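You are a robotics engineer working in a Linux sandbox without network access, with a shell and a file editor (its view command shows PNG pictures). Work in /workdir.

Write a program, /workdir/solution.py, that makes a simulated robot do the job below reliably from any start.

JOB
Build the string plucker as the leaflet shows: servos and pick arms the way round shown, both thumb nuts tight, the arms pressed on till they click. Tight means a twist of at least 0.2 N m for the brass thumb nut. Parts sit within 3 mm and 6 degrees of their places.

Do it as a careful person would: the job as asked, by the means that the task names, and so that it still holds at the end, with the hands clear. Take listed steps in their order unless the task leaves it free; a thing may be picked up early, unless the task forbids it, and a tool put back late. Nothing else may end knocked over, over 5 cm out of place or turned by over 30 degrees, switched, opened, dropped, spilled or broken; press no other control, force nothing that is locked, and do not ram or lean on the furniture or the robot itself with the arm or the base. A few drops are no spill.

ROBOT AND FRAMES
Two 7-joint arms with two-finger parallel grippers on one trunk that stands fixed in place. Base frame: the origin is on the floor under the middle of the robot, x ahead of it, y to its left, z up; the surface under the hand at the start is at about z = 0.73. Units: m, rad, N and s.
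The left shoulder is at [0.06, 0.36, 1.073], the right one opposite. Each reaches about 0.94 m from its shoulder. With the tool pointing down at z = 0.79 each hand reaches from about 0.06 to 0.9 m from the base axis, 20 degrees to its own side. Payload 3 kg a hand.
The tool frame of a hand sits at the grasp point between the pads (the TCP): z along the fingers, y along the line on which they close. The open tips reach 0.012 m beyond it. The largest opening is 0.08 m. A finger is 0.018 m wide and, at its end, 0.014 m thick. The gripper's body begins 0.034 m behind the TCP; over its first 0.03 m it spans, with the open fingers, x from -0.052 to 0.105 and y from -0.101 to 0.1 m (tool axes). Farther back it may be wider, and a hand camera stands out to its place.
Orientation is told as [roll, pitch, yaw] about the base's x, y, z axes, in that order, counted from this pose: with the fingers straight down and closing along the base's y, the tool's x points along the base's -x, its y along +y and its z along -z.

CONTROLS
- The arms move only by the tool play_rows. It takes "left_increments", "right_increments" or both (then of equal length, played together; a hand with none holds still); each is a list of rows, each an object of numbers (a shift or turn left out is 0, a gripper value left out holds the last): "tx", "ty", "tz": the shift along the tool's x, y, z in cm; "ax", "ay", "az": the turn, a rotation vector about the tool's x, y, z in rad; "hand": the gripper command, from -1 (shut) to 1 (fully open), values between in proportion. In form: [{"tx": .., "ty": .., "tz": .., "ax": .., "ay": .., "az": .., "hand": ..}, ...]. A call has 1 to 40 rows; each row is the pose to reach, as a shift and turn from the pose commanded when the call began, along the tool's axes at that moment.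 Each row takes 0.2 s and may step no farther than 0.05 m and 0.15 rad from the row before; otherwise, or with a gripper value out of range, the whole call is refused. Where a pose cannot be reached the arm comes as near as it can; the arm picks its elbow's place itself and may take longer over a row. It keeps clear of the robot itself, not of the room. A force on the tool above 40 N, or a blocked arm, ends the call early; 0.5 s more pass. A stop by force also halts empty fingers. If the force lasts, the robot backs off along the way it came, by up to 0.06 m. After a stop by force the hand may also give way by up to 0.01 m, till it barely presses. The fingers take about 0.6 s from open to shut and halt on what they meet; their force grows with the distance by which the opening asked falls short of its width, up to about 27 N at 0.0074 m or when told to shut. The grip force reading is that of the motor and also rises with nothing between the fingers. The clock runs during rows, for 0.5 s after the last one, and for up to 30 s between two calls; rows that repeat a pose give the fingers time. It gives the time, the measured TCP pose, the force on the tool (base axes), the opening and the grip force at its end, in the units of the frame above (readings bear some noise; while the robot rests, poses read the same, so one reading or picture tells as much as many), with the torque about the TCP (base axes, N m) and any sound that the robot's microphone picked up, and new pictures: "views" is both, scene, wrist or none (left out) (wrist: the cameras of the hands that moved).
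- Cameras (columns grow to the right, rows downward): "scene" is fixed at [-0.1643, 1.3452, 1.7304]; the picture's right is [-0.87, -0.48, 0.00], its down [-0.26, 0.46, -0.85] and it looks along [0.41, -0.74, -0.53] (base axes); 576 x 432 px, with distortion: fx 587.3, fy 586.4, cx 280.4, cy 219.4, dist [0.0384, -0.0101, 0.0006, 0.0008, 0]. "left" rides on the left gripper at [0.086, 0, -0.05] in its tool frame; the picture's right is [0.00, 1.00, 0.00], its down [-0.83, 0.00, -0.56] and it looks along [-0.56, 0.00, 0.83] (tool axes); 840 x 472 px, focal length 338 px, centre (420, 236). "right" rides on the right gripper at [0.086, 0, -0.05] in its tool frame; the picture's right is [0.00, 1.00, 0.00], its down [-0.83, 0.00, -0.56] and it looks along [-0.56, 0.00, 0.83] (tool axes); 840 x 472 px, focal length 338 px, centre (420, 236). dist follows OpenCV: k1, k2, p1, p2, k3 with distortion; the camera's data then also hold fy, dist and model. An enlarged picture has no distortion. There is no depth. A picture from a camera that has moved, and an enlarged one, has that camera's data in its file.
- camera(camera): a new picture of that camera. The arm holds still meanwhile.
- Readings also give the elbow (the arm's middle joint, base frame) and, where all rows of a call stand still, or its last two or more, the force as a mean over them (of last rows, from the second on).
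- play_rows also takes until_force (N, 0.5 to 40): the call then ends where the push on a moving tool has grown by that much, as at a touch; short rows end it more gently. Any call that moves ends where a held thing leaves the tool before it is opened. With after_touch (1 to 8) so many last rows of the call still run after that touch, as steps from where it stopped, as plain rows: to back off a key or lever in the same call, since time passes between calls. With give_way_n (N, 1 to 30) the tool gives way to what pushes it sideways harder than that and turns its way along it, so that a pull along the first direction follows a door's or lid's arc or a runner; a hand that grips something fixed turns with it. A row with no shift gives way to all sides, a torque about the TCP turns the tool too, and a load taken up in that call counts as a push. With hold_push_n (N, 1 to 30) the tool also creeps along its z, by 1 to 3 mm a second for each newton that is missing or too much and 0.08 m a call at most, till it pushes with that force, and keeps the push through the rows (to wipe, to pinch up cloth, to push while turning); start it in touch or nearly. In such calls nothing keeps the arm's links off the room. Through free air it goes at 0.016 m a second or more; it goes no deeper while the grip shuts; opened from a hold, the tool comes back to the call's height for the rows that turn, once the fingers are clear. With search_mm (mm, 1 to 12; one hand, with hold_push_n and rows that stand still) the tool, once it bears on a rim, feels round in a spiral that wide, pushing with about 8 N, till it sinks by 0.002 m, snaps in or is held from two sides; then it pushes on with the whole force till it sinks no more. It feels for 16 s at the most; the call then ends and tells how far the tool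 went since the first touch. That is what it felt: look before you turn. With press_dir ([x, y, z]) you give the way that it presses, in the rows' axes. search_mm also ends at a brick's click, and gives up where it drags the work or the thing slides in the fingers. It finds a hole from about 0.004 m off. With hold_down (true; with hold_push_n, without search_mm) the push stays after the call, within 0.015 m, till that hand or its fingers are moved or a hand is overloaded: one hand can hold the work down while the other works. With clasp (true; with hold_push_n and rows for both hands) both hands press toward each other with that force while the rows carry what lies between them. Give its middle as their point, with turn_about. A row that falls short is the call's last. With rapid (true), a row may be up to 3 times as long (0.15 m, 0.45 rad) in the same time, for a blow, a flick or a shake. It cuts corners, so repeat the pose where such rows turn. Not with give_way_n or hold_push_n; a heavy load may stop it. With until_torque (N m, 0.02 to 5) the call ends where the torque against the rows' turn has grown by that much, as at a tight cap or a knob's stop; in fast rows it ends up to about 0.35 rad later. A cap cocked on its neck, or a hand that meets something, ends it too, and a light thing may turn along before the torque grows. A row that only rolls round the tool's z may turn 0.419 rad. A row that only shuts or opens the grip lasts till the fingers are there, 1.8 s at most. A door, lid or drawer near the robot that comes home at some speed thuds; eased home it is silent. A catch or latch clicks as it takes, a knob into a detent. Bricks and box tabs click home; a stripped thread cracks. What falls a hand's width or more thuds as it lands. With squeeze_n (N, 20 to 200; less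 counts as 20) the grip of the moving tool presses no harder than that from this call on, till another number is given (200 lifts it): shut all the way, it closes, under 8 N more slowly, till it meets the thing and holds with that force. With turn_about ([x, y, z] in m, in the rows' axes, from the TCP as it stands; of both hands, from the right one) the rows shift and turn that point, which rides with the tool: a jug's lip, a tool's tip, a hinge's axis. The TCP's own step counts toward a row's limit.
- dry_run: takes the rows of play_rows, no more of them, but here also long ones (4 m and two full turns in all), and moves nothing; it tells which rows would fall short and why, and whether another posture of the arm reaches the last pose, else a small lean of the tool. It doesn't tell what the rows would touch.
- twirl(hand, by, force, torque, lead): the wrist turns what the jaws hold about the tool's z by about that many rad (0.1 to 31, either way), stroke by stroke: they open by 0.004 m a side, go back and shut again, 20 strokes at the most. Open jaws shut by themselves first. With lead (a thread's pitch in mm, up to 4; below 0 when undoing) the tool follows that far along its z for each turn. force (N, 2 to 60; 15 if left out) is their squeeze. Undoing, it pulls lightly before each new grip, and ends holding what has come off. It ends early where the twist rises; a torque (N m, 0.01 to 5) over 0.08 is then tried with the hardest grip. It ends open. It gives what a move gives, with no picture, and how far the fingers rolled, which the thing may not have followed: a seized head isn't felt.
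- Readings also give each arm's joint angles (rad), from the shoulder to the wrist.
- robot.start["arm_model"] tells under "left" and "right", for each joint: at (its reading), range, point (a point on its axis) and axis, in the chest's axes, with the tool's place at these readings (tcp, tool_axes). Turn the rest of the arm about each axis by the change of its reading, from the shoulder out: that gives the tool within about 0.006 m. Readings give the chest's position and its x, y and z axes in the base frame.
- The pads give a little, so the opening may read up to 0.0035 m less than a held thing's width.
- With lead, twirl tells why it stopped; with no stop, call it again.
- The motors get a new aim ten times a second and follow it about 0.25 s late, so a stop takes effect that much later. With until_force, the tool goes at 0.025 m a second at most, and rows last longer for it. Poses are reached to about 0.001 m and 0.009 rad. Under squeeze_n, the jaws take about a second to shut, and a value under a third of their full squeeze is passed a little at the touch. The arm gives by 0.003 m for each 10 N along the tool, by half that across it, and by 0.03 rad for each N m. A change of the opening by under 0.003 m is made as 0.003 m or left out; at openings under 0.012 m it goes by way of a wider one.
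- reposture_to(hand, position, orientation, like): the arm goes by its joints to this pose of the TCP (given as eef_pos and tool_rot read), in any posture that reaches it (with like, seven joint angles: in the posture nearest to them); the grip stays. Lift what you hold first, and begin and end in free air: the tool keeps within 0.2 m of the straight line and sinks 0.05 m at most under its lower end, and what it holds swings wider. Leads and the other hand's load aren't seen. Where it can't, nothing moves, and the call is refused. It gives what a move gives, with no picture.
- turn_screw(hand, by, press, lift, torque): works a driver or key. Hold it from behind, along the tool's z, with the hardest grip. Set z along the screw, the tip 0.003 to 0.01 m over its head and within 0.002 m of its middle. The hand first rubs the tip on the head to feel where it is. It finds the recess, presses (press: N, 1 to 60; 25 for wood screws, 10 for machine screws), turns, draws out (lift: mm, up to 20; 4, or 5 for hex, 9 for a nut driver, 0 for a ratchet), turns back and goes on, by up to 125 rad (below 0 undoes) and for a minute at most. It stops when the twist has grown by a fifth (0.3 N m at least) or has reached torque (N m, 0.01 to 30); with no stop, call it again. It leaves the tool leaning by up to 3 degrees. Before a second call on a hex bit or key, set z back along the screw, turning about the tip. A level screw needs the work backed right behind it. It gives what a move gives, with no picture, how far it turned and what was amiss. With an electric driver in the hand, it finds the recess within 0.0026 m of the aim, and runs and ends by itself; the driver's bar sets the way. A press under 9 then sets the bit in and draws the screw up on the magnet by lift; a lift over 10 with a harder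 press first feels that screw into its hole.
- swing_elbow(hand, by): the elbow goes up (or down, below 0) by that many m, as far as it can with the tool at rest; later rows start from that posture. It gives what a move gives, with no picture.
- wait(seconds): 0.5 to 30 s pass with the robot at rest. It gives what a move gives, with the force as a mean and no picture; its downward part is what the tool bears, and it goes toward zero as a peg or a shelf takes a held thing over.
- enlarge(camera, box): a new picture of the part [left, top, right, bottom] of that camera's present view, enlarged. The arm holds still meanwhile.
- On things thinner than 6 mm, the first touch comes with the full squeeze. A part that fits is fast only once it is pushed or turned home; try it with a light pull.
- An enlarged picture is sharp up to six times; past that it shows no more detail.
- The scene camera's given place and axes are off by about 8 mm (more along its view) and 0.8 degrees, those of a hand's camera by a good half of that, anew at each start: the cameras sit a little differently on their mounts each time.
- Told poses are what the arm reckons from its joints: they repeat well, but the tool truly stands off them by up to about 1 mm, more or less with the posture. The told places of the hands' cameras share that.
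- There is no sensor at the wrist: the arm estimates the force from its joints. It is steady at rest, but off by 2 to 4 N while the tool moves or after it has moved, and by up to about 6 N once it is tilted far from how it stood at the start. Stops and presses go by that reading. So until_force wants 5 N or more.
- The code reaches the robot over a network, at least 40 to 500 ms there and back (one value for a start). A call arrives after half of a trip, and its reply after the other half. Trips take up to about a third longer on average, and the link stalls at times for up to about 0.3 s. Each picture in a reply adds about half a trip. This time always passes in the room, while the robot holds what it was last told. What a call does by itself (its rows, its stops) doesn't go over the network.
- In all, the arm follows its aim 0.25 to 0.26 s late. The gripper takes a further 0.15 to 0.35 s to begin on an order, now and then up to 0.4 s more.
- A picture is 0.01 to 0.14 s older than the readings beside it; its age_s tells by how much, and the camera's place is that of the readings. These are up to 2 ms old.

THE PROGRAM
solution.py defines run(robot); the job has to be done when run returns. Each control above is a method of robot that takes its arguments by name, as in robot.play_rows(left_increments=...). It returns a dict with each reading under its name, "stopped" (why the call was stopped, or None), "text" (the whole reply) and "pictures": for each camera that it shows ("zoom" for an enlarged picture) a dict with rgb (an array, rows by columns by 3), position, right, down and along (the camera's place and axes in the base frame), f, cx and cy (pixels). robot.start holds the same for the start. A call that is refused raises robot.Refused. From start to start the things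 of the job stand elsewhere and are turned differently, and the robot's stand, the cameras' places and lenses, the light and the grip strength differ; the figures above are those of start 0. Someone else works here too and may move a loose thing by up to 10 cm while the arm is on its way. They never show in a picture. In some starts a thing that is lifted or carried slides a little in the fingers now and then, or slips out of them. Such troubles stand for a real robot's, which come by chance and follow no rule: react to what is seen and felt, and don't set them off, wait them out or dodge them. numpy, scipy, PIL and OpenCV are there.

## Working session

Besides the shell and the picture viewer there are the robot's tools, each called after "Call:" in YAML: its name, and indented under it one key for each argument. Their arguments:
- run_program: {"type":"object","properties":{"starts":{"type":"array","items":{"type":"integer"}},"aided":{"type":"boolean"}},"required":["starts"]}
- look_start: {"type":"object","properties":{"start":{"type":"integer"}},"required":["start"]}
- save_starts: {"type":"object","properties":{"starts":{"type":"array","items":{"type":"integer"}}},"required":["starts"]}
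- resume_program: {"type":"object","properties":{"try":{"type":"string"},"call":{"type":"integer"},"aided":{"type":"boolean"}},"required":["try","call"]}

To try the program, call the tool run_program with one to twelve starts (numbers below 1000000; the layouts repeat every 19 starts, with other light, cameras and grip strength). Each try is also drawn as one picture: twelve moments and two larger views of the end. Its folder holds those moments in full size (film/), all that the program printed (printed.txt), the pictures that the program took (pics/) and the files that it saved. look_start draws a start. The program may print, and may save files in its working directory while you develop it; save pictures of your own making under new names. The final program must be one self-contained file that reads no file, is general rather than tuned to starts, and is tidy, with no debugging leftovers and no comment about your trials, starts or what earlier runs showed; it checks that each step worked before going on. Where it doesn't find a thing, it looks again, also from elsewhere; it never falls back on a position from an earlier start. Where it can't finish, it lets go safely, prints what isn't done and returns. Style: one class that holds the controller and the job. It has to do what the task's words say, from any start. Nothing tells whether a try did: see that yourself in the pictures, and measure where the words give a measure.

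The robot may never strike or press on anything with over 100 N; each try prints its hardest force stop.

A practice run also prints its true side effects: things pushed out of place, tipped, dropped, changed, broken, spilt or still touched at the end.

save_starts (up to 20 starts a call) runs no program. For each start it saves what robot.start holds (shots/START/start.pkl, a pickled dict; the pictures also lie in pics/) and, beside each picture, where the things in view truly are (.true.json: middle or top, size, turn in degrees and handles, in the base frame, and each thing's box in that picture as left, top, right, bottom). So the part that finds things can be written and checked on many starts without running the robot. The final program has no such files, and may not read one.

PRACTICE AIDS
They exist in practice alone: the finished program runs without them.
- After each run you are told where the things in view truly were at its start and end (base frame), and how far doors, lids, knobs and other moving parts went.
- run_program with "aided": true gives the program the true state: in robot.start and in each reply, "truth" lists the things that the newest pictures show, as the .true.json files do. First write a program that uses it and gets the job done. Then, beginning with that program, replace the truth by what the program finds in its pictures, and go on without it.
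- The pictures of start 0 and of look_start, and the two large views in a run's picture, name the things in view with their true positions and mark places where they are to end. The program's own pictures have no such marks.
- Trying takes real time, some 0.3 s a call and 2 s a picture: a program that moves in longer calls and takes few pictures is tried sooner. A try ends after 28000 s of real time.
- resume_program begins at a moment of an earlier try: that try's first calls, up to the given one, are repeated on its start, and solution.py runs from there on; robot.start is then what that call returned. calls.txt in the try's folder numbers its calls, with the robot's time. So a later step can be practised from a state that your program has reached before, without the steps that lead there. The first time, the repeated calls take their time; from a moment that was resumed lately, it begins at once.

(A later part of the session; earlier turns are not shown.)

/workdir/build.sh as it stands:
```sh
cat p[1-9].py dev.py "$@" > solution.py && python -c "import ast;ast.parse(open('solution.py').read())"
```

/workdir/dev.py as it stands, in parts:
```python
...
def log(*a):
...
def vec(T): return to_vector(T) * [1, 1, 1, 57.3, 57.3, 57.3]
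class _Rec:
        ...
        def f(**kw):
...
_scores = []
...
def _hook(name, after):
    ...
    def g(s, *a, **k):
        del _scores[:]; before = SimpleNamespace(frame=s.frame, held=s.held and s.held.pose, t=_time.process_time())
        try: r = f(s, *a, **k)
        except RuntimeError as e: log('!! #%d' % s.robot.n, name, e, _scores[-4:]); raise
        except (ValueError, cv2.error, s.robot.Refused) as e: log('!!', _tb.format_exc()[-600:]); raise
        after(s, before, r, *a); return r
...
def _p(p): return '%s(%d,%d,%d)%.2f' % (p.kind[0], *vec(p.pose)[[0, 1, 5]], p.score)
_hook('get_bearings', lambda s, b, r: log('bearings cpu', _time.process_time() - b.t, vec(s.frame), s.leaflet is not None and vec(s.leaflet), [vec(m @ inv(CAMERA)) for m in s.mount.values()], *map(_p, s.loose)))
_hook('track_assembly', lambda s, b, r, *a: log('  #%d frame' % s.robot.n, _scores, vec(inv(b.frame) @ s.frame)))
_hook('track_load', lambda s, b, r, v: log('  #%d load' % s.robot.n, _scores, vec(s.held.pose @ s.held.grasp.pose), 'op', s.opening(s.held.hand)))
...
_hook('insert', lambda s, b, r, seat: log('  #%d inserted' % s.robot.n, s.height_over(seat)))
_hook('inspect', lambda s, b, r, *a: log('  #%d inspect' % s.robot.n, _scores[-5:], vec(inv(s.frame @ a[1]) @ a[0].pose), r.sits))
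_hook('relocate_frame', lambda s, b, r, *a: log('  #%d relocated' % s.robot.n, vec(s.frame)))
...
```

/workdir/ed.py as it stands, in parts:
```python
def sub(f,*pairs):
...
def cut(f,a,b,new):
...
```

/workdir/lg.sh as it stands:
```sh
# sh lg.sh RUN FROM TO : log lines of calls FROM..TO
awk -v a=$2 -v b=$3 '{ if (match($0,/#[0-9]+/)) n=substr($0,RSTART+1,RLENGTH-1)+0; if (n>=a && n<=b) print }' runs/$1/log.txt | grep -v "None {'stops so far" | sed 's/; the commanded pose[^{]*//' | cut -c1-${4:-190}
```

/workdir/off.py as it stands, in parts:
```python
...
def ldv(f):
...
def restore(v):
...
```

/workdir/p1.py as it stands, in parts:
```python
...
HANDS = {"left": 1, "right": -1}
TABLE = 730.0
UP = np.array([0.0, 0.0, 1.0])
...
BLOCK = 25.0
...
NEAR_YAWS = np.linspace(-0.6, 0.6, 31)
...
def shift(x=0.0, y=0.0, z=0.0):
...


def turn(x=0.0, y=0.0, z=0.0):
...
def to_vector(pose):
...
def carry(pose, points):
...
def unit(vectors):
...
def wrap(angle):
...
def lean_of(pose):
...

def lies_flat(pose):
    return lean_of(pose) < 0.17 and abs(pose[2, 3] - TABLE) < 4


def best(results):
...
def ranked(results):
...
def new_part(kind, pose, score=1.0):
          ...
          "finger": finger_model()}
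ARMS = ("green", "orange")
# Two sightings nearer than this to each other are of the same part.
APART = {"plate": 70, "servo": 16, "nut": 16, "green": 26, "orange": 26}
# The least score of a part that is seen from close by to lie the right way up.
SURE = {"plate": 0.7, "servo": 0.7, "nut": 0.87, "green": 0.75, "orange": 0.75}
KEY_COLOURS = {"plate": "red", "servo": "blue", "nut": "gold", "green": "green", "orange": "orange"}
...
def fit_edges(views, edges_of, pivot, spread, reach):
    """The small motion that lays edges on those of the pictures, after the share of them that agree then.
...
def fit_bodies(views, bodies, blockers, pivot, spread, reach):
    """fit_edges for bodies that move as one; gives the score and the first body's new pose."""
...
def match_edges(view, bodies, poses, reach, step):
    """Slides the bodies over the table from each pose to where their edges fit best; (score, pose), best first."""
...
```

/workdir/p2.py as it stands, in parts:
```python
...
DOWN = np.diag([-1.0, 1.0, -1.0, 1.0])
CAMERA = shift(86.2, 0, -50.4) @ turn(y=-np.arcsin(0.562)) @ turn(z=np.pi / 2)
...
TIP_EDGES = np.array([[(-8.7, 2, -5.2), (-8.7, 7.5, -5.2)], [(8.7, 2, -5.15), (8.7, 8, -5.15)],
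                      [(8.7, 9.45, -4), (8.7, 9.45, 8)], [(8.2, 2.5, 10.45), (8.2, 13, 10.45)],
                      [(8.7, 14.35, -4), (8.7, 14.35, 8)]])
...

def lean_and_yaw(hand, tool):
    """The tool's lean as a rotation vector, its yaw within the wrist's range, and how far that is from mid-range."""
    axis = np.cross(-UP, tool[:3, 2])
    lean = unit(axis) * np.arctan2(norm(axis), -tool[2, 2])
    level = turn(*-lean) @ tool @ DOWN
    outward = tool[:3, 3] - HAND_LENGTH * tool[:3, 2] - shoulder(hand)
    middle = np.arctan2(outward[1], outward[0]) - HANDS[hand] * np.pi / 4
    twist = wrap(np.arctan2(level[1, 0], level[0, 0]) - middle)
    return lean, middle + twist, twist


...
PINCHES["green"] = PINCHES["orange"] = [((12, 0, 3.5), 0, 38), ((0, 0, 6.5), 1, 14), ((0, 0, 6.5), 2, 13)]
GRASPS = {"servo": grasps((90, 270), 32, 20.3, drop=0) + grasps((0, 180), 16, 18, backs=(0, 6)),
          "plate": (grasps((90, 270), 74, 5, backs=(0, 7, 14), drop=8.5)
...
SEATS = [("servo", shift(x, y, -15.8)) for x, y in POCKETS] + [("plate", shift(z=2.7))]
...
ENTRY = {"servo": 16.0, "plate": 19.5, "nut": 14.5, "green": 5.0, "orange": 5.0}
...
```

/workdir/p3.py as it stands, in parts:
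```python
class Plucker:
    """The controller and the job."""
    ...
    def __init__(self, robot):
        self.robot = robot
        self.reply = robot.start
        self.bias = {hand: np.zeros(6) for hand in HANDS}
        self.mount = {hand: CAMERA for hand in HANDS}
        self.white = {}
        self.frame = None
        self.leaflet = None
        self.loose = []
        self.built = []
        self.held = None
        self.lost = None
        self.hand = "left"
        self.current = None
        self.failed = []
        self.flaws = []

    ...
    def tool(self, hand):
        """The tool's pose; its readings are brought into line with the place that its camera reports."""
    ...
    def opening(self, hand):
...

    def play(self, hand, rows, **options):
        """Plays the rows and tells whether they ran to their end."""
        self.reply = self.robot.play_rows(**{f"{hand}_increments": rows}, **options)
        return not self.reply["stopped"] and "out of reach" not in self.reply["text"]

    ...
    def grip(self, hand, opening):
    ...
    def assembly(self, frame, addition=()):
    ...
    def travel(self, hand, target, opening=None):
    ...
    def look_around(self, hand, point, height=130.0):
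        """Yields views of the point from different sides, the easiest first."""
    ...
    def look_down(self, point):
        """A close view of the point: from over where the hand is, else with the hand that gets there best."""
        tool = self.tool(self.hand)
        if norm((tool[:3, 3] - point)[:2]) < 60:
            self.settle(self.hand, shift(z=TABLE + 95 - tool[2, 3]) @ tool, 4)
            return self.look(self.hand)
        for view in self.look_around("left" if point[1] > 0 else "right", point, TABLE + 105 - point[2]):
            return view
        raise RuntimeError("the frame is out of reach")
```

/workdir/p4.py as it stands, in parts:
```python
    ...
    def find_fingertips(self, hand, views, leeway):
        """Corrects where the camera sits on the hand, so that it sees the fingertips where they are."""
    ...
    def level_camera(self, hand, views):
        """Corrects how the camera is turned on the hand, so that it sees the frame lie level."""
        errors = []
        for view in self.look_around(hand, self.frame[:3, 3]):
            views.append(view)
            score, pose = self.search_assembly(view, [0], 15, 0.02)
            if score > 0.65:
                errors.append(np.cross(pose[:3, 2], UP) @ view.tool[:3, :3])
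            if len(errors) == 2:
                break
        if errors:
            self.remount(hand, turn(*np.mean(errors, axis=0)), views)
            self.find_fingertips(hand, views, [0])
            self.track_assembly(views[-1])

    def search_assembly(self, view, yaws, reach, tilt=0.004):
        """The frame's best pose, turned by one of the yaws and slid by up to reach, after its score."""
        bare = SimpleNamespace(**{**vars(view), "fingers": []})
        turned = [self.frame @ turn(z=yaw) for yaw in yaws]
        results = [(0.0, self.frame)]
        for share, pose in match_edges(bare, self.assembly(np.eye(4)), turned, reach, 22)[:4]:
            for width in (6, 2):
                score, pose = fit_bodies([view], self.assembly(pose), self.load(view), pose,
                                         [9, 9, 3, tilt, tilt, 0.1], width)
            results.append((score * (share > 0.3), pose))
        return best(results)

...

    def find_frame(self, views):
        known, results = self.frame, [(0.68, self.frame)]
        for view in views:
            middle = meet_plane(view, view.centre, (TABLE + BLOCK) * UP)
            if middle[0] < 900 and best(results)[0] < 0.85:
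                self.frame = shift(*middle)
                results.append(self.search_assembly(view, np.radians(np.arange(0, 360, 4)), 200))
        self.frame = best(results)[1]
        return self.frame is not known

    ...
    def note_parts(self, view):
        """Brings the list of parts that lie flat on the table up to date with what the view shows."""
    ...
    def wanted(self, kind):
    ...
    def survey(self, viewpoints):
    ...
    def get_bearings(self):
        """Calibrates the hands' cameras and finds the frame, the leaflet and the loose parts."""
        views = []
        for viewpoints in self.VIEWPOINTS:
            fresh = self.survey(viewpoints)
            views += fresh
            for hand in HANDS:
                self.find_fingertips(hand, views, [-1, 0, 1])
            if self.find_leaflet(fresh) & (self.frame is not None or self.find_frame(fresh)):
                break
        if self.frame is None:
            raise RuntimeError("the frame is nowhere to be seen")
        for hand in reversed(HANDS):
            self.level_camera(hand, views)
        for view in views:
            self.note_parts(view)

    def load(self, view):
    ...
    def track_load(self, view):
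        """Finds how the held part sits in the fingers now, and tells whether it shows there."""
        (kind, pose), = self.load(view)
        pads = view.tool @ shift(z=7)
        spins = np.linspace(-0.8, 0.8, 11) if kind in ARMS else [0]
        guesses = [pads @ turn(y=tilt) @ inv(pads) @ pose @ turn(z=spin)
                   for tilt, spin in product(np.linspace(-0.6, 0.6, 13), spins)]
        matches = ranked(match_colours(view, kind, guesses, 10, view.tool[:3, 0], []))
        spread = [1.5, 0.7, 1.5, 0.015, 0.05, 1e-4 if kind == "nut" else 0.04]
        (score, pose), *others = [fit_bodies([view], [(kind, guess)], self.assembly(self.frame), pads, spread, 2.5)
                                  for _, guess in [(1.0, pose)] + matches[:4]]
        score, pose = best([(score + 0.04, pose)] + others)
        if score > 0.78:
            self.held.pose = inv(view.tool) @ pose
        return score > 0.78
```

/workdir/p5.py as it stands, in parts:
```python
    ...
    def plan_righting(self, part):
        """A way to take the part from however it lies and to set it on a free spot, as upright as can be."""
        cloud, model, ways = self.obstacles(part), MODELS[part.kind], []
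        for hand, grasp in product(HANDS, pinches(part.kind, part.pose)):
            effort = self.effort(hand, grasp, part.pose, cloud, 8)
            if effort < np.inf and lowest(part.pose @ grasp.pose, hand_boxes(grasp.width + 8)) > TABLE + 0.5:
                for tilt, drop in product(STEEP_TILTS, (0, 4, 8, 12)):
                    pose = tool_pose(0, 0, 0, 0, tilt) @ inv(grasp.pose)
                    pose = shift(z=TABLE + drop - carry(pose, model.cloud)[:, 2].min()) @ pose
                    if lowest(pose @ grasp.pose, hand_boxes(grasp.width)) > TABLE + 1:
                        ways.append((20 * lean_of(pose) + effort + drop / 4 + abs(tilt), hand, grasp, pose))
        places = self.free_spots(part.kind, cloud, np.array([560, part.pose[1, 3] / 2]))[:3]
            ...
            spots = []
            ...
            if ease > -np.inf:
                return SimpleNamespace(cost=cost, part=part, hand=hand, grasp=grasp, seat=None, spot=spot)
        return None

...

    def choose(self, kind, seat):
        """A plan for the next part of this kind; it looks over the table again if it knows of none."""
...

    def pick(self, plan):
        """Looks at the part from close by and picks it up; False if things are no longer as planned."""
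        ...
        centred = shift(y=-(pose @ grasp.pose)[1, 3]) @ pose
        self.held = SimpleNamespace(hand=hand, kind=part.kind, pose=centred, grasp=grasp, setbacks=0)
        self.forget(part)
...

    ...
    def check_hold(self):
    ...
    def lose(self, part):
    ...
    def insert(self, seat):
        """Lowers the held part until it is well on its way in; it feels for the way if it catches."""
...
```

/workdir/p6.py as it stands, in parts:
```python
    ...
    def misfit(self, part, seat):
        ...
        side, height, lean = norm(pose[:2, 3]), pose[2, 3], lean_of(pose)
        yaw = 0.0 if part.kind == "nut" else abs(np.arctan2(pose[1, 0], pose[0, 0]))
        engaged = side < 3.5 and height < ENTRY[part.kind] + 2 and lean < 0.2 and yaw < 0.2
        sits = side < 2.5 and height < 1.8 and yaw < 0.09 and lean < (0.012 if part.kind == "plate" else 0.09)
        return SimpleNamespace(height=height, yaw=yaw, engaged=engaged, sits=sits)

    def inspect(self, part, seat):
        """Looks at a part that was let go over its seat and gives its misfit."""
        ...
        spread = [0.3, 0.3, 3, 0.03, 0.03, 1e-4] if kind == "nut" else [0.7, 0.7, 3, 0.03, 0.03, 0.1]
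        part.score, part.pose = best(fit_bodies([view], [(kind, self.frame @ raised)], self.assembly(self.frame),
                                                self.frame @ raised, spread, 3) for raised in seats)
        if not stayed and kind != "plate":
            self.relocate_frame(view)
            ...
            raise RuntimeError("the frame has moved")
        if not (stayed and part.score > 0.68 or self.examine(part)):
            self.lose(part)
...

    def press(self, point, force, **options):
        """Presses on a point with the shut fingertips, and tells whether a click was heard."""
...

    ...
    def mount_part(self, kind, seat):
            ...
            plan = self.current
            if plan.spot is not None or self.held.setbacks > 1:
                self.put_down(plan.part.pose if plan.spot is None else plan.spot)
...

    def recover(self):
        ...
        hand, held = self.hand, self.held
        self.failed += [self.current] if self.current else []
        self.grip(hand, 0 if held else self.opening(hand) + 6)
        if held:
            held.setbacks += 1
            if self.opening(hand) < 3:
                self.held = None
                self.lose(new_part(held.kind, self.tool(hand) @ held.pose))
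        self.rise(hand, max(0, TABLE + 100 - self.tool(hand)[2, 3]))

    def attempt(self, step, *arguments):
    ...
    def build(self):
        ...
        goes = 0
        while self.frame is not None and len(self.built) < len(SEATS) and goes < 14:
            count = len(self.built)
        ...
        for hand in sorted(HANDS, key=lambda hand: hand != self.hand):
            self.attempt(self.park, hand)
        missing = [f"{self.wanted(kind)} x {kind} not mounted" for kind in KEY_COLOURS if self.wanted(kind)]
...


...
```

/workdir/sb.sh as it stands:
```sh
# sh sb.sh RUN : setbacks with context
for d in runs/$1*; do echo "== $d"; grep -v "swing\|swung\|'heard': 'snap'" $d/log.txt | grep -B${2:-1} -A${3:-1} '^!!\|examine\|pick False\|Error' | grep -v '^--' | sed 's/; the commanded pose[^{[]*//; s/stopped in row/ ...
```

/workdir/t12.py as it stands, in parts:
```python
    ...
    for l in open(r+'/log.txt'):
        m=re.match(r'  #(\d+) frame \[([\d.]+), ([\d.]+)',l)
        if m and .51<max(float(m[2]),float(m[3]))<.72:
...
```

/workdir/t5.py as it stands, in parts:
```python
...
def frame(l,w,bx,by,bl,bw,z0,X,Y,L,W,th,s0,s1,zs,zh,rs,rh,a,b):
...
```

```bash
cd /workdir && sh sb.sh 024_start100 2 0; sh sb.sh 024_start109 1 0; grep -A2 "press" runs/024_start109/log.txt | grep inspect; sh sb.sh 024_start102 0 0;  sh sb.sh 024_start108 0 0; grep -h "40 N\|force" runs/024_start100/log.txt | cut -c1-200
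```

```text
== runs/024_start100
  #66 inspect [0.86, 0.89, 0.87, 0.57, 0.33] [ 0.05  0.28 -0.77 -0.35 -0.38 -1.13] True
#66 t=130 2 s(640,296,-76)0.89 left cost 5.62 w 32 tilt 0 [560.    39.76 730.     0.     0.    90.01] cpu 25.22
  #69 pick False s(641,293,103)0.85 z 729.21 False
  #140 inspect [0.83, 0.83, 0.82, 0.47, 0.47] [ 0.06 -0.35 -1.84  0.59 -0.95  0.82] True
#140 t=267 5 s(850,242,61)0.78 left cost 6.29 w 32 tilt -0.2 [559.76  20.   730.     0.     0.     0.  ] cpu 32.93
!! #147 pick the fingers did not get hold of the servo part [0.73, 0.33, 0.95, 0.44]
!! #147 mount_part the fingers did not get hold of the servo part [0.73, 0.33, 0.95, 0.44]
  #192 frame [0.62, 0.61, 1.0, 1.0, 1.0, 1.0, 0.62, 0.87, 1.0, 1.0] [-0.  0.  0. -0.  0.  0.]
  #192 relocated [ 744.25 -108.82  754.73    0.19    0.29  -95.7 ]
!! #192 line_up the frame has moved [0.62, 0.87, 1.0, 1.0]
!! #192 mount_part the frame has moved [0.62, 0.87, 1.0, 1.0]
#209 t=410 7 n(707,438,0)0.94 left cost 2.05 w 26 tilt 0 False cpu 58.91
   #217 play_rows row 3 (left hand): the held thing left the tool{}
!! #217 pick the nut part slipped [0.38, 0.39, 0.22, 0.23]
!! #217 mount_part the nut part slipped [0.38, 0.39, 0.22, 0.23]
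  #233 examine True n(707,440,7)0.95 z -1.24 up [0. 0. 1.] cpu 3.46
  #513 frame [0.65, 0.65, 0.63, 0.64, 0.63, 0.64, 0.63, 0.64, 0.73, 0.8] [ 0. -0.  0. -0.  0.  0.]
  #513 relocated [ 742.34 -105.68  754.92    0.63   -0.69  -95.7 ]
!! #513 line_up the frame has moved [0.63, 0.64, 0.73, 0.8]
!! #513 mount_part the frame has moved [0.63, 0.64, 0.73, 0.8]
  #638 inspect [0.97, 0.97, 0.97, 0.55, 0.53] [ 0.31 -0.03  0.67 -0.25 -0.12  0.29] True
#638 t=1412 13 o(593,-195,-46)0.89 right cost 2.39 w 14 tilt 0 False cpu 93.49
  #640 pick False o(593,-195,-46)0.50 z 729.7 False
== runs/024_start109
   #178 play_rows row 4 (left hand): the held thing left the tool{}
!! #178 line_up the left hand was held up: row 4 (left hand): the held thing left the tool[]
!! #178 mount_part the left hand was held up: row 4 (left hand): the held thing left the tool[]
  #194 examine True n(824,122,47)0.82 z 2.78 up [ 0.44 -0.31  0.84] cpu 3.28
  #206 load [0.71, 0.59, 0.67, 0.76, 0.66] [ 0.25  0.   -1.1  -0.1  -0.08 -0.1 ] op 24.7
!! #206 line_up the nut part does not sit in the fingers as it should [0.59, 0.67, 0.76, 0.66]
!! #206 mount_part the nut part does not sit in the fingers as it should [0.59, 0.67, 0.76, 0.66]
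  #213 load [0.72, 0.66, 0.59, 0.72, 0.72] [ 3.39 -0.45  0.97  0.24 -7.78 -0.11] op 24.7
!! #213 line_up the nut part does not sit in the fingers as it should [0.66, 0.59, 0.72, 0.72]
!! #213 mount_part the nut part does not sit in the fingers as it should [0.66, 0.59, 0.72, 0.72]
   #216 play_rows row 20 (left hand): the held thing left the tool{}
!! #216 mount_part the left hand was held up: row 20 (left hand): the held thing left the tool[]
  #232 examine True n(809,175,1)0.82 z 14.35 up [ 0.02 -0.05 -1.  ] cpu 3.31
  #241 load [0.88, 0.88, 0.88, 0.88, 0.61] [-0.42  0.18  0.02  0.51 -3.63 -0.  ] op 24.7
  #258 examine True n(507,86,-8)0.86 z 12.28 up [-0.66 -0.75  0.02] cpu 3.59
  #269 load [0.9, 0.86, 0.85, 0.83, 0.9] [-1.36  0.1   1.87 -0.72  3.5   0.12] op 24.7
  #287 examine True n(519,39,-6)0.95 z -0.47 up [-0.01  0.    1.  ] cpu 3.5
#401 t=865 8 n(717,-294,0)0.83 right cost 1.08 w 26 tilt 0 False cpu 66.08
  #404 pick False n(717,-294,0)0.50 z 730.39 False
#508 t=1188 9 g(571,529,-150)0.77 left cost 1.7 w 14 tilt 0 False cpu 73.98
  #525 examine False g(571,529,-150)0.50 z -0.03 up [-0. -0.  1.] cpu 4.06
  #525 pick False g(571,529,-150)0.50 z 729.97 False
#587 t=1322 11 g(415,-270,142)0.75 right cost 3.19 w 14 tilt 0.2 False cpu 86.16
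  #589 pick False g(394,-262,-22)0.83 z 729.2 False
#684 t=1477 14 o(488,-100,2)1.00 right cost 2.39 w 14 tilt 0 False cpu 98.23
  #686 pick False o(487,-99,-34)0.95 z 730.05 False
  #555 inspect [0.95, 0.96, 0.96, 0.67, 0.63] [ 0.67  0.32  2.03  0.53 -0.44 -0.28] False
  #587 inspect [0.94, 0.94, 0.76, 0.66, 0.65] [ 0.79  0.28  0.77 -0.35 -0.03 -0.52] True
  #616 inspect [0.94, 0.93, 0.93, 0.55, 0.49] [ 0.44  0.14  0.67 -0.05 -0.22  0.21] True
  #642 inspect [0.97, 0.96, 0.97, 0.58, 0.54] [ 0.21 -0.08  0.15 -0.01 -0.02  0.78] True
  #673 inspect [0.95, 0.98, 0.97, 0.66, 0.64] [ 0.55  0.07  0.87 -0.15  0.01 -0.12] True
  #717 inspect [0.95, 0.94, 0.96, 0.63, 0.56] [ 0.13  0.07  0.46 -0.16 -0.11  0.04] True
== runs/024_start102
  #66 pick False s(626,319,145)0.87 z 729.28 False
!! #135 mount_part the left hand was held up: row 28 (left hand): the held thing left the tool[0.88, 0.89, 0.58, 1.0]
  #151 examine True s(512,-29,-65)0.85 z 7.85 up [ 0. -1. -0.] cpu 9.02
  #183 examine True s(517,-17,44)0.83 z 1.38 up [0. 0. 1.] cpu 9.85
  #213 examine False p(742,107,-90)0.50 z 0.3 up [0. 0. 1.] cpu 10.04
  #213 pick False p(742,107,-90)0.50 z 730.3 False
!! #666 line_up the right hand was held up: row 10 (right hand): the held thing left the tool[]
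!! #666 mount_part the right hand was held up: row 10 (right hand): the held thing left the tool[]
  #682 examine True o(564,-282,-79)0.93 z 1.18 up [0. 0. 1.] cpu 4.16
== runs/024_start108
!! #169 line_up the left hand was held up: row 8 (left hand): the held thing left the tool[]
!! #169 mount_part the left hand was held up: row 8 (left hand): the held thing left the tool[]
  #185 examine True n(634,310,91)0.96 z -0.34 up [-0.01 -0.    1.  ] cpu 3.4
  #188 pick False n(634,310,0)0.97 z 730.03 False
  #505 pick False g(752,-39,32)0.50 z 729.99 False
   #570 play_rows stopped in row 2 (right hand): the force on the tool passed its limit at 40 N (the readings are from after the {}
```

View /workdir/v/a.png

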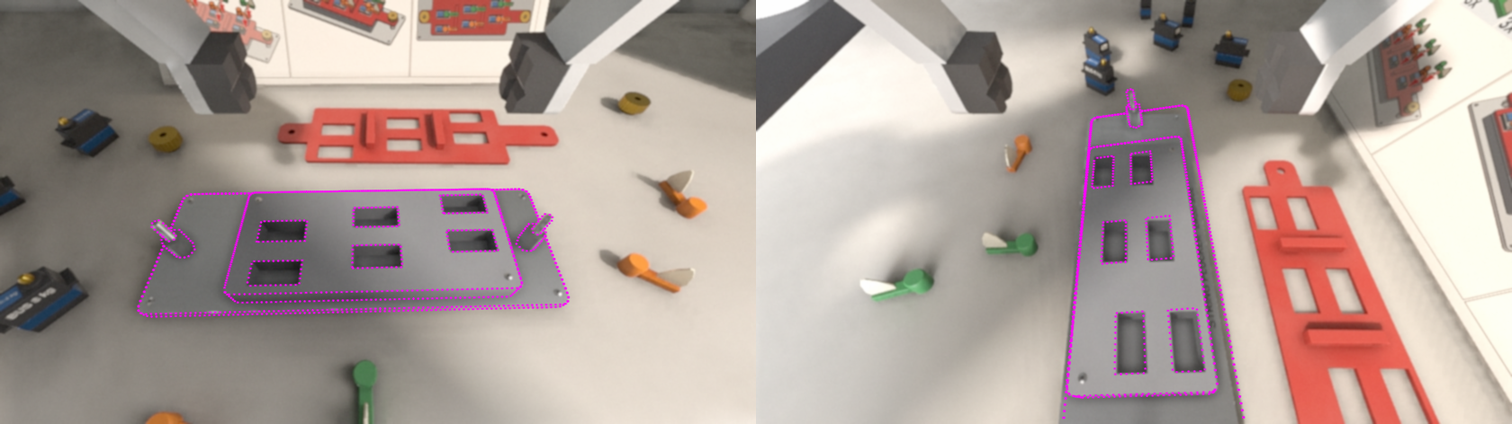

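```bash
cd /workdir && sh lg.sh 024_start100 555 580 200; sh lg.sh 024_start100 140 160 200;  sh lg.sh 024_start102 195 245 200 | grep -v "load\|frame \["; sed -n '565,574p' runs/024_start100/calls.txt | cut -c1-200
```

```text
  #557 frame [0.75, 0.76] [ 0.07 -0.17  0.33 -0.18 -0.17  0.19]
  #557 inspect [0.95, 0.95, 0.97, 0.69, 0.47] [ 0.66 -0.11  1.96 -0.36 -0.06  0.04] False
   #561 play_rows None {'heard': 'snap'}
  #563 press 27 right lean 0.01 True
  #564 frame [0.73, 0.73] [-0.53  0.05 -0.83  0.18  0.72  0.19]
  #564 inspect [0.95, 0.95, 0.96, 0.63, 0.58] [ 1.08  0.18  1.6  -0.54 -0.63 -0.04] True
#564 t=1294 11 g(930,-216,92)0.93 right cost 18.22 w 38 tilt 0.72 [ 528.66 -111.34  730.     -0.     -0.   -135.01] cpu 84.47
   #570 play_rows stopped in row 2 (right hand): the force on the tool passed its limit at 40 N (the readings are from after the {}
  #575 pick True g(929,-216,92)0.86 z 730.16 [-0.1   0.    0.49  0.19 -0.24  0.01]
  #578 load [0.9, 0.9, 0.88, 0.94, 0.97] [ 0.74  0.11  0.05  0.06  0.47 -0.26] op 37.4
  #140 frame [0.86, 0.86] [-0.18 -0.17 -0.35 -0.27 -0.01 -0.04]
  #140 inspect [0.83, 0.83, 0.82, 0.47, 0.47] [ 0.06 -0.35 -1.84  0.59 -0.95  0.82] True
#140 t=267 5 s(850,242,61)0.78 left cost 6.29 w 32 tilt -0.2 [559.76  20.   730.     0.     0.     0.  ] cpu 32.93
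!! #147 pick the fingers did not get hold of the servo part [0.73, 0.33, 0.95, 0.44]
!! #147 mount_part the fingers did not get hold of the servo part [0.73, 0.33, 0.95, 0.44]
#149 t=285 5 s(850,241,60)0.88 left cost 12.88 w 32 tilt -0.4 [560.    20.24 730.    -0.    -0.   -90.01] cpu 33.73
  #155 pick True s(848,236,61)0.92 z 728.69 [ 0.85 -0.    0.45 -0.07  0.07 -0.16]
  #157 load [0.93, 0.94, 0.93, 0.96, 0.95] [ 0.6   0.01  0.2   0.01 -0.63  0.41] op 31.2
#160 t=309 5 s(560,18,-90)1.00 right cost 1.17 w 32 tilt 0 False cpu 34.62
  #200 lined [ 0.17  0.54 17.38 -0.3  -0.22  0.29]
  #201 inserted -0.42
  #204 inspect [0.88, 0.87, 0.85, 0.46, 0.45] [-0.2   0.03 -0.62  0.23  0.35  0.23] True
#204 t=409 6 p(742,107,-90)0.90 left cost 5.58 w 8 tilt 0 False cpu 54.98
  #213 examine False p(742,107,-90)0.50 z 0.3 up [0. 0. 1.] cpu 10.04
  #213 pick False p(742,107,-90)0.50 z 730.3 False
#213 t=433 6 p(731,188,-89)0.87 left cost 8.12 w 8 tilt 0 False cpu 66.37
   #214 swing_elbow None {'left hand out of reach, approached as far as the arm can': 'row 1'}
  #221 pick True p(731,188,-89)0.94 z 729.88 [ 0.21  0.    0.03 -0.07 -0.1   0.39]
  #230 lined [ 0.05  1.33 21.23  0.27  0.01  0.22]
  #231 inserted 11.07
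  #234 inspect [0.9, 0.9, 0.75, 0.45, 0.34] [-0.16 -0.32  0.44  0.01  0.11  0.16] True
#234 t=480 7 n(592,267,0)0.98 left cost 1.09 w 26 tilt 0 False cpu 71.4
  #241 pick True n(592,267,0)0.98 z 729.55 [ 0.12 -0.   -0.07 -0.03 -0.06  0.01]
565 1302.0 s play_rows
566 1302.8 s play_rows
567 1304.1 s play_rows
568 1304.9 s play_rows
569 1305.7 s play_rows
570 1307.5 s play_rows
571 1308.3 s play_rows
572 1309.1 s play_rows
573 1309.9 s play_rows
574 1311.5 s play_rows
```

```bash
cd /workdir && export OPENBLAS_NUM_THREADS=1 && cat > t16.py <<'E'
from off import *
import re
R=sorted(glob.glob('runs/02[34]_*'))[int(sys.argv[1])::2]
for r in R:
    ends=[int(m) for m in re.findall(r'  #(\d+) frame',open(r+'/log.txt').read().split('bearings')[0])]
    ns=sorted(int(f[-7:-4]) for f in glob.glob(r+'/v*.pkl')); o=[]
    for e in ends:
        for n in ns[ns.index(e)-1:ns.index(e)+1]:
            v=ldv(f'{r}/v{n:03d}.pkl'); s=restore(v)
            sc0,p0=s.search_assembly(v,[0],15,.02)
            bare = SimpleNamespace(**{**vars(v), "fingers": []}); res=[]
            for tx,ty in ((0,0),(1,0),(-1,0),(0,1),(0,-1)):
                _,p=match_edges(bare,s.assembly(np.eye(4)),[shift(*s.frame[:2,3],755)@turn(.012*tx,.012*ty)@turn(z=np.arctan2(s.frame[1,0],s.frame[0,0]))],15,22)[0]
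                for w,t in ((6,.001),(2,.002),(1.5,.01)): sc,p=fit_bodies([v],s.assembly(p),[],p,[9,9,3,t,t,.1],w)
                res.append((sc,p))
            sc,p=best(res)
            E=lambda p:np.degrees(np.cross(p[:3,2],UP)@v.tool[:3,:3])[:2].round(1)
            o.append('%.2f%s %.2f%s %.2f%s|'%(sc0,E(p0),res[0][0],E(res[0][1]),sc,E(p)))
    print(r[14:],' '.join(' '.join(o).split()).replace('[ ','[').replace(' ]',']'))
E
(python t16.py 0 > /tmp/o0 & python t16.py 1 > /tmp/o1; wait; cat /tmp/o0 /tmp/o1 | sed 's/0\././g')
```

```text
76 .75[.3 .5] .75[.3 .5] .75[.3 .5]| .82[.5 .2] .82[.4 .2] .82[.4 .2]| .84[.1 -.] .84[.1 -.] .84[.1 -.]| .97[.2 .1] .97[.2 .1] .97[.2 .1]|
78 .88[-.3 .8] .87[-.3 .8] .88[-.3 .8]| .89[-.5 .6] .89[-.5 .6] .90[-.4 .6]| .83[.2 .6] .82[.2 .6] .83[.2 .6]| .95[.3 .5] .95[.3 .5] .95[.4 .5]|
80 .82[-.3 .2] .82[-.3 .2] .82[-.3 .2]| .85[-. .2] .84[-. .2] .85[-.1 .2]| .74[-.1 -.2] .73[-.2 -.2] .74[-.1 -.2]| .91[-.2 -.1] .91[-.2 -.1] .91[-.2 -.1]|
84 .84[-.4 .9] .84[-.4 .9] .84[-.4 .9]| .86[-.7 .5] .86[-.7 .5] .87[-.7 .5]| .80[. -.4] .80[. -.4] .80[. -.3]| .93[.2 -.7] .93[.2 -.7] .93[.2 -.7]|
88 .84[-.7 .1] .84[-.7 .1] .84[-.7 .1]| .90[-.5 .] .90[-.5 .] .90[-.5 .]| .79[.2 .4] .79[.2 .4] .79[.2 .4]| .88[-.1 .3] .88[-.1 .3] .88[-.1 .3]|
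100 .84[-.2 .3] .84[-.2 .3] .84[-.2 .3]| .90[-.2 .1] .90[-.2 .1] .90[-.2 .1]| .87[.1 .5] .87[.1 .5] .87[.1 .5]| .79[-. .] .79[-.1 .1] .79[-.1 .1]|
103 .85[-.2 -.1] .85[-.2 -.1] .85[-.2 -.1]| .91[-.4 -.1] .91[-.4 -.1] .91[-.4 -.1]| .79[.1 .3] .79[.1 .3] .80[.1 .3]| .91[.2 .1] .91[.2 .1] .91[.2 .1]|
106 .83[.3 .3] .83[.3 .3] .83[.3 .3]| .86[.2 .2] .86[.2 .2] .86[.1 .2]| .82[.3 .4] .82[.3 .3] .82[.3 .3]| .86[.1 .1] .86[. .1] .86[.1 .1]|
109 .85[.4 .4] .85[.4 .4] .85[.4 .4]| .91[.3 .4] .91[.3 .4] .91[.3 .4]| .85[. .3] .85[. .3] .85[. .4]| .91[-.2 .3] .91[-.2 .3] .91[-.2 .3]|
112 .73[.4 .3] .74[.4 .2] .74[.4 .2]| .82[.4 .1] .82[.4 .1] .82[.4 .1]| .79[.3 .4] .79[.3 .4] .79[.3 .4]| .87[.3 .2] .87[.3 .2] .88[.3 .2]|
77 .79[-.1 .1] .79[-.1 .1] .79[-.1 .1]| .93[.1 -.] .94[.1 -.] .94[. -.]| .84[.1 -.3] .84[.1 -.3] .85[.1 -.3]| .96[.6 -.3] .96[.6 -.3] .96[.6 -.3]|
79 .85[-.4 -.4] .85[-.4 -.4] .86[-.4 -.4]| .79[-.4 -.6] .79[-.4 -.6] .80[-.4 -.6]| .89[-.4 -.3] .89[-.4 -.3] .89[-.4 -.3]| .76[-.3 -.1] .76[-.3 -.1] .76[-.3 -.1]|
82 .92[-.8 -.5] .91[-.8 -.4] .92[-.8 -.4]| .90[-. -.3] .90[-. -.3] .90[-. -.3]| .91[-.2 -.5] .91[-.3 -.5] .92[-.2 -.5]| .85[-. .1] .85[-. .1] .85[-. .1]|
86 .84[.1 -.4] .84[.1 -.4] .84[.1 -.4]| .86[-.1 -.2] .86[-.1 -.2] .86[-.1 -.2]| .87[-.1 -.1] .87[-.1 -.1] .87[-.1 -.1]| .94[-.1 -.1] .94[-.1 -.1] .95[-.1 -.1]|
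91 .77[-.3 .] .76[-.3 .] .77[-.3 .]| .89[-.5 -.5] .89[-.5 -.5] .89[-.5 -.5]| .83[-.1 .4] .83[-.1 .4] .83[-.1 .4]| .87[-.2 .4] .87[-.2 .4] .87[-.2 .4]|
102 .86[.1 -.8] .86[.1 -.8] .87[.1 -.8]| .72[-. -.6] .73[-. -.6] .73[-. -.6]| .86[-.5 -.1] .86[-.5 -.1] .86[-.5 -.1]| .81[-.5 .] .81[-.4 .] .81[-.5 .]|
104 .80[.5 .6] .80[.5 .6] .80[.5 .6]| .86[.3 .5] .86[.3 .5] .86[.3 .5]| .79[.5 .2] .79[.5 .2] .79[.5 .2]| .88[.2 .3] .88[.2 .3] .88[.2 .3]|
108 .89[.5 .1] .89[.5 .1] .89[.5 .1]| .80[-.2 -.1] .79[-.2 -.1] .80[-.2 -.1]| .86[.3 -.1] .87[.2 -.1] .88[.2 -.1]| .84[.1 -.4] .84[.1 -.4] .84[.1 -.4]|
111 .81[.3 -.3] .81[.3 -.3] .82[.3 -.3]| .67[-8.7 .1] .83[-.2 -.3] .83[-.2 -.3]| .85[.1 .3] .84[.1 .2] .85[.1 .3]| .96[.2 .1] .96[.2 .1] .96[.2 .1]|
113 .94[.6 -.2] .94[.6 -.2] .95[.6 -.2]| .89[.1 -.5] .88[.1 -.5] .89[.1 -.5]| .92[.6 -.1] .92[.4 -.3] .92[.5 -.2]| .82[.1 -.1] .81[.1 -.1] .82[.1 -.1]|
```

```bash
cd /workdir && export OPENBLAS_NUM_THREADS=1 && cat > t17.py <<'E'
from off import *
import re
R=sorted(glob.glob('runs/'+sys.argv[2]+'_*'))[int(sys.argv[1])::2]
for r in R:
    ns=sorted(int(f[-7:-4]) for f in glob.glob(r+'/v0*.pkl')); V=[ldv(f'{r}/v{n:03d}.pkl') for n in ns[:6]]; fin=restore(ldv(f'{r}/v{ns[-1]:03d}.pkl')); o=[]
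    for hand in HANDS:
        t=time.time()
        own = [SimpleNamespace(**{**vars(view), "pose": CAMERA}) for view in V if view.hand == hand][-3:]
        shares = np.linspace(0, 1, 9)[:, None, None]
        points = (TIP_EDGES[:, 0] * (1 - shares) + TIP_EDGES[:, 1] * shares).reshape(-1, 3)
        directions = np.tile(unit(TIP_EDGES[:, 1] - TIP_EDGES[:, 0]), (2 * len(shares), 1))
        def fit(guess):
            def edges_of(view, motion):
                tip, pose = points + [0, view.opening / 2, 0], motion @ guess
                return carry(pose, np.r_[tip, tip * [1, -1, 1]]), directions @ pose[:3, :3].T
            score, motion = fit_edges(own, edges_of, guess, [4, 4, 4, 1e-4, 1e-4, 0.006], 3)
            return score, motion @ guess
        res=ranked(fit(shift(*CAMERA[:3, :3] @ np.multiply(steps, (4, 4, 9)))) for steps in product(range(-2,3), repeat=3))
        sec=next(x for x in res if norm((x[1]-res[0][1])[:3,3])>2)
        o+=['%.2f'%res[0][0],(inv(res[0][1])[:3,3]@CAMERA[:3,:3]).round(1),'fin',round(norm((fin.mount[hand]-inv(res[0][1])@CAMERA)[:3,3]),1),'2nd %.2f'%sec[0],round(norm((sec[1]-res[0][1])[:3,3])),'%.0fs |'%(time.time()-t)]
    print(r[14:],*o)
E
(python t17.py 0 '02[34]' > /tmp/o0 & python t17.py 1 '02[34]' > /tmp/o1; wait; cat /tmp/o0 /tmp/o1)
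```

```text
76 0.96 [ 0.9  1.2 13.8] fin 0.4 2nd 0.73 4 1s | 0.99 [-0.6 -0.9  3.2] fin 1.5 2nd 0.76 5 1s |
78 1.00 [ 3.4  0.9 -1. ] fin 1.4 2nd 0.76 5 1s | 1.00 [ 0.7 -2.5  2.6] fin 2.0 2nd 0.72 5 1s |
80 0.88 [-1.2 -2.8 -0.6] fin 0.9 2nd 0.64 5 1s | 0.99 [-5.   3.4  1.4] fin 0.6 2nd 0.74 5 1s |
84 0.95 [  0.3  -1.5 -10.1] fin 1.1 2nd 0.74 5 1s | 1.00 [ 0.4 -0.7 -8.6] fin 2.4 2nd 0.68 5 1s |
88 0.93 [-2.5  3.6 12. ] fin 0.5 2nd 0.71 5 1s | 0.96 [ 2.  -1.2  3.2] fin 2.3 2nd 0.69 5 1s |
100 0.95 [ 1.2  5.  -7.6] fin 0.6 2nd 0.71 5 1s | 1.00 [ 0.5 -1.5  0.6] fin 0.8 2nd 0.69 5 1s |
103 1.00 [ 2.5 -1.2 -1.4] fin 0.9 2nd 0.77 5 1s | 0.97 [-0.3  2.2  1.6] fin 1.0 2nd 0.76 5 1s |
106 1.00 [-7.   1.8 -8.1] fin 0.8 2nd 0.71 5 1s | 0.93 [-5.5 -1.1  9.3] fin 1.0 2nd 0.67 4 1s |
109 0.91 [-3.1 -0.9 -0.8] fin 0.7 2nd 0.68 5 1s | 0.95 [-1.2 -1.6 -6.4] fin 1.7 2nd 0.77 5 1s |
112 0.96 [ 2.9  1.6 -0.9] fin 1.2 2nd 0.70 5 1s | 0.95 [-1.6  5.3 -4.2] fin 1.4 2nd 0.74 5 1s |
77 0.99 [ 0.7 -2.9  2.3] fin 1.5 2nd 0.73 5 1s | 0.96 [-0.9 -4.  -7.4] fin 0.1 2nd 0.75 5 1s |
79 0.96 [-0.4  3.6 -7.8] fin 1.2 2nd 0.72 5 1s | 0.96 [-4.2 -0.   5.7] fin 1.8 2nd 0.70 5 1s |
82 0.96 [-3.8 -2.3 -9. ] fin 0.6 2nd 0.74 5 1s | 1.00 [ 0.4 -6.5 -2.7] fin 1.8 2nd 0.70 5 1s |
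86 0.99 [ 0.7 -1.8 -9. ] fin 0.3 2nd 0.77 5 1s | 1.00 [4.2 1.  0.8] fin 0.5 2nd 0.79 5 1s |
91 0.93 [-2.2  0.1  1.4] fin 0.9 2nd 0.62 5 1s | 0.91 [-3.6 -0.3  9.7] fin 1.7 2nd 0.65 5 1s |
102 0.99 [-3.7 -1.1  0.7] fin 1.9 2nd 0.78 5 1s | 1.00 [ 3.4 -3.6  3.2] fin 1.2 2nd 0.74 5 1s |
104 0.93 [-4.9  5.1 -1.7] fin 1.3 2nd 0.71 5 1s | 0.96 [ 0.6  2.9 -5.6] fin 1.7 2nd 0.73 5 1s |
108 0.97 [ 1.3 -0.1 -7. ] fin 0.8 2nd 0.74 5 1s | 0.99 [ 0.5 -6.3 -6.7] fin 0.5 2nd 0.76 5 1s |
111 0.99 [0.6 0.7 8.8] fin 0.8 2nd 0.74 5 1s | 0.93 [-0.1  0.9  3. ] fin 5.4 2nd 0.71 5 1s |
113 0.95 [-0.7  0.6  3.2] fin 1.3 2nd 0.68 5 1s | 0.99 [ 3.5  2.3 -1.9] fin 1.5 2nd 0.75 5 1s |
```

```bash
cd /workdir && export OPENBLAS_NUM_THREADS=1 && cat > /tmp/e.py <<'E'
import sys; sys.path.insert(0,'.')
from ed import *
sub('p1.py',
 ('"green": 0.75, "orange": 0.75}','"green": 0.78, "orange": 0.78}'),
 ('''def lies_flat(pose):
''','''def yaw_of(pose):
    return np.arctan2(pose[1, 0], pose[0, 0])


def lies_flat(pose):
'''))
sub('p2.py',
 ('''    level = turn(*-lean) @ tool @ DOWN
''',''),
 ('wrap(np.arctan2(level[1, 0], level[0, 0]) - middle)','wrap(yaw_of(turn(*-lean) @ tool @ DOWN) - middle)'),
 ('32, 20.3, drop=0','32, 21, drop=0'),
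 ('''def lean_and_yaw(hand''','''def nearer_hand(point):
    return "left" if point[1] > 0 else "right"


def lean_and_yaw(hand'''))
sub('p3.py',
 ('TABLE + 95 - tool','TABLE + 108 - tool'),
 ('"left" if point[1] > 0 else "right", point, TABLE + 105','nearer_hand(point), point, TABLE + 108'),
 ('''        self.mount = {hand: CAMERA for hand in HANDS}
''','''        self.home = {hand: self.tool(hand) for hand in HANDS}
        self.mount = {hand: CAMERA for hand in HANDS}
'''))
sub('p4.py',
 ('if score > 0.65:\n                errors','if score > 0.65 and lean_of(pose) < 0.03:\n                errors'),
 ('self.find_fingertips(hand, views, [-1, 0, 1])','self.find_fingertips(hand, views, range(-2, 3))'))
cut('p4.py','    def search_assembly','    def find_frame','''    def level_frame(self, yaw=0.0):
        return shift(*self.frame[:2, 3], TABLE + BLOCK) @ turn(z=yaw_of(self.frame) + yaw)

    def search_assembly(self, view, yaws, reach, tilt=0.003):
        """The frame's best pose, turned by one of the yaws and slid by up to reach, after its score."""
        bare = SimpleNamespace(**{**vars(view), "fingers": []})
        results = [(0.0, self.frame)]
        for share, pose in match_edges(bare, self.assembly(np.eye(4)), map(self.level_frame, yaws), reach, 22)[:4]:
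            for width, leeway in ((6, 0.001), (2, 0.002), (1.5, tilt)):
                score, pose = fit_bodies([view], self.assembly(pose), self.load(view), pose,
                                         [9, 9, 3, leeway, leeway, 0.1], width)
            results.append((score * (share > 0.3), pose))
        return best(results)

    def track_assembly(self, view, additions=((),)):
        """Fits the frame anew, with one of the additions on it; False if it is no longer where it was."""
        level = self.level_frame()
        fits = [fit_bodies([view], self.assembly(level, addition), self.load(view), level,
                           [4, 4, 1.5, 0.003, 0.003, 0.04], reach) for addition, reach in product(additions, (2, 5))]
        if best(fits)[0] < 0.8:
            score, pose = self.search_assembly(view, NEAR_YAWS, 120)
            fits.append((score - 0.05, pose))
        score, pose = best(fits)
        if score < 0.5 or norm(to_vector(inv(level) @ pose) * [1, 1, 1, 100, 100, 100]) > 10:
            return False
        self.frame = pose
        return True

''')
cut('p5.py','    def choose','    def pick(','''    def candidates(self, kind):
        """The parts of this kind that are most surely there; any that do not lie flat are dealt with first."""
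        parts = [part for part in self.loose if part.kind == kind]
        parts = sorted(parts, key=lambda part: 0.1 * part.misses - part.score)[:self.wanted(kind)]
        parts = [part for part in parts if part.score > min(0.65, parts[0].score - 0.01)]
        return [part for part in parts if not lies_flat(part.pose)] or parts

    def choose(self, kind, seat):
        """A plan for the next part of this kind; short of one, it looks again, from close by and all over the table."""
        for viewpoints in ([], *self.VIEWPOINTS, None):
            parts = self.candidates(kind)
            plan = parts and (self.plan(parts, seat) or self.plan_righting(parts[0]))
            if plan and (plan.part.score > 0.6 or viewpoints is None):
                return plan
            for view in self.survey(viewpoints or []):
                self.note_parts(view)
            for place in [part.pose[:3, 3] for part in self.candidates(kind)[:1]]:
                for view in self.look_around(nearer_hand(place), place):
                    self.note_parts(view)
        raise RuntimeError(f"no {kind} part is within reach")

''')
sub('p6.py',
 ('abs(np.arctan2(pose[1, 0], pose[0, 0]))','abs(yaw_of(pose))'),
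 ('''        sits = side < 2.5 and height < 1.8 and yaw < 0.09 and lean < (0.012 if part.kind == "plate" else 0.09)
''','''        sits = (side < 2.5 and height < (2.8 if part.kind in ARMS else 1.8)
                and yaw < 0.09 and lean < (0.015 if part.kind == "plate" else 0.09))
'''),
 ('''        part.score, part.pose = best(fit_bodies([view], [(kind, self.frame @ raised)], self.assembly(self.frame),
                                                self.frame @ raised, spread, 3) for raised in seats)
''','''        guesses = [self.frame @ raised @ turn(z=spin) for raised, spin in product(seats, SPINS.get(kind, [0]))]
        part.score, part.pose = best(fit_bodies([view], [(kind, guess)], self.assembly(self.frame), guess, spread, 3)
                                     for guess in guesses)
'''),
 ('stayed and part.score > 0.68','stayed and part.score > SURE[kind]'),
 ('''        self.failed += [self.current] if self.current else []
''',''),
 ('''        if held:
            held.setbacks += 1
            if self.opening(hand) < 3:
                self.held = None
                self.lose(new_part(held.kind, self.tool(hand) @ held.pose))
''','''        if held and self.opening(hand) < 3:
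            self.held = None
            self.lose(new_part(held.kind, self.tool(hand) @ held.pose))
        elif self.current:
            self.failed.append(self.current)
'''),
 ('self.held.setbacks > 1','sum(other is plan for other in self.failed) > 1'),
 ('self.attempt(self.park, hand)','self.attempt(self.go, hand, self.home[hand])'),
 ('goes < 14','goes < 20'),
 ('force, **options)','force)'),(', **options)\n        clicked',')\n        clicked'),
)
sub('p5.py',('grasp=grasp, setbacks=0','grasp=grasp'))
sub('p4.py',('''        spins = np.linspace(-0.8, 0.8, 11) if kind in ARMS else [0]
''',''),('np.linspace(-0.6, 0.6, 13), spins)','np.linspace(-0.6, 0.6, 13), SPINS.get(kind, [0]))'))
sub('p1.py',('ARMS = ("green", "orange")\n','ARMS = ("green", "orange")\n# An arm may turn about its hub, in the fingers or on the shaft.\nSPINS = dict.fromkeys(ARMS, np.linspace(-0.8, 0.8, 11))\n'))
sub('dev.py',("_scores[-5:], vec(inv(s.frame @ a[1])","[round(float(a[0].score), 2)], vec(inv(s.frame @ a[1])"),
 ("frame' % s.robot.n, _scores,","frame' % s.robot.n, _scores[:2] + [max(_scores)],"),
 ("name, e, _scores[-4:])","name, e, 'op', s.opening(s.hand))"))
E
python /tmp/e.py; sh build.sh; cat > t18.py <<'E'
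"""replay every inspect of a batch"""
from off import *
import re
D={}
for r in sorted(glob.glob('runs/'+sys.argv[2]+'_*'))[int(sys.argv[1])::2]:
    for l in open(r+'/log.txt'):
        m=re.match(r'  #(\d+) inspect \[([\d., ]+)\] \[([-\d. ]+)\] (\w+)',l)
        if m:
            v=ldv(f'{r}/v{int(m[1]):03d}.pkl'); s=restore(v); k,seat=SEATS[len(s.built)]
            if k not in ARMS: continue
            s.look_down=lambda p:v; s.examine=lambda p:print('EXAMINE',r,m[1],p.score) or True
            part=new_part(k,s.frame@seat)
            try: f=s.inspect(part,seat)
            except RuntimeError as e: print(r,m[1],e)
            d=vec(inv(s.frame@seat)@part.pose); old=np.array(m[3].split(),float)
            D.setdefault(k,[]).append([part.score,norm(d[:2]),d[2],abs(d[5])])
            if abs(d-old).max()>1.2: print(r[14:],m[1],old,d,part.score)
for k in D: print(k,np.percentile(D[k],[0,5,50,95,100],axis=0).T)
E
time (python t18.py 0 024 > /tmp/o0 2>&1 & python t18.py 1 024 > /tmp/o1 2>&1; wait; cat /tmp/o0 /tmp/o1)
```

```text
green [[ 0.84  0.88  0.95  0.99  0.99]
 [ 0.21  0.38  0.69  1.03  1.1 ]
 [-0.49  0.18  1.5   2.72  3.38]
 [ 0.01  0.03  0.33  0.92  1.11]]
orange [[0.85 0.89 0.97 0.99 0.99]
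 [0.13 0.14 0.4  0.72 0.86]
 [0.15 0.27 1.14 2.06 2.39]
 [0.03 0.04 0.34 1.04 1.25]]
runs/024_start104 543 the orange part is not on its seat
104 543 [-1.02  0.1   2.34  0.89  0.16  0.61] [ -1.02  -0.01   2.43  -0.49  -0.44 -13.3 ] 0.85
runs/024_start104 552 the orange part is not on its seat
104 552 [-1.01 -0.03  1.12 -0.97 -0.33  0.62] [ -0.85   0.03   0.88  -0.65  -0.16 -13.11] 0.8992805755395683
green [[0.85 0.86 0.91 0.96 0.97]
 [0.24 0.31 0.89 1.32 1.39]
 [0.01 0.11 1.26 2.88 3.14]
 [0.13 0.3  1.06 1.59 1.63]]
orange [[ 0.85  0.89  0.95  0.98  0.99]
 [ 0.23  0.35  0.75  1.18  1.22]
 [ 0.84  0.9   1.77  2.77  3.1 ]
 [ 0.02  0.04  0.32 11.29 13.3 ]]
real	3m0.060s
user	5m15.404s
sys	0m0.196s
```

```bash
cd /workdir && cat > faults.py <<'E'

# ---- recovery drills: let go of a part over the assembly, or set an arm on askew
_lu = Plucker.line_up; _drill = {}
def _line_up(s, seat):
    if not _drill:
        rng = _drill['rng'] = np.random.default_rng(int(abs(s.frame[0, 3]) * 1e4) % 100000)
        _drill['todo'] = {int(rng.integers(2, 6)): 'drop', 6: 'drop', int(rng.integers(7, 9)): 'drop', int(rng.integers(9, 11)): 'skew', int(rng.integers(11, 15)): 'drop'}
    rng = _drill['rng']; what = _drill['todo'].pop(len(s.built), None); hand = s.held.hand
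    if what == 'drop':
        a = rng.uniform(0, 6.28); d = rng.uniform(0, 35) * np.array([np.cos(a), np.sin(a)])
        s.travel(hand, s.frame @ shift(*d, ENTRY[s.held.kind] + 30) @ seat @ inv(s.held.pose))
        log('!! #%d DRILL drop' % s.robot.n, s.held.kind, d)
        s.grip(hand, s.held.grasp.width + 6); s.grip(hand, 0); s.check_hold()
    if what == 'skew':
        log('!! #%d DRILL skew' % s.robot.n); seat = seat @ turn(z=rng.choice([-1, 1]) * rng.uniform(.1, .25))
    _lu(s, seat)
Plucker.line_up = _line_up
E
sh build.sh faults.py
```

```text
(no output)
```

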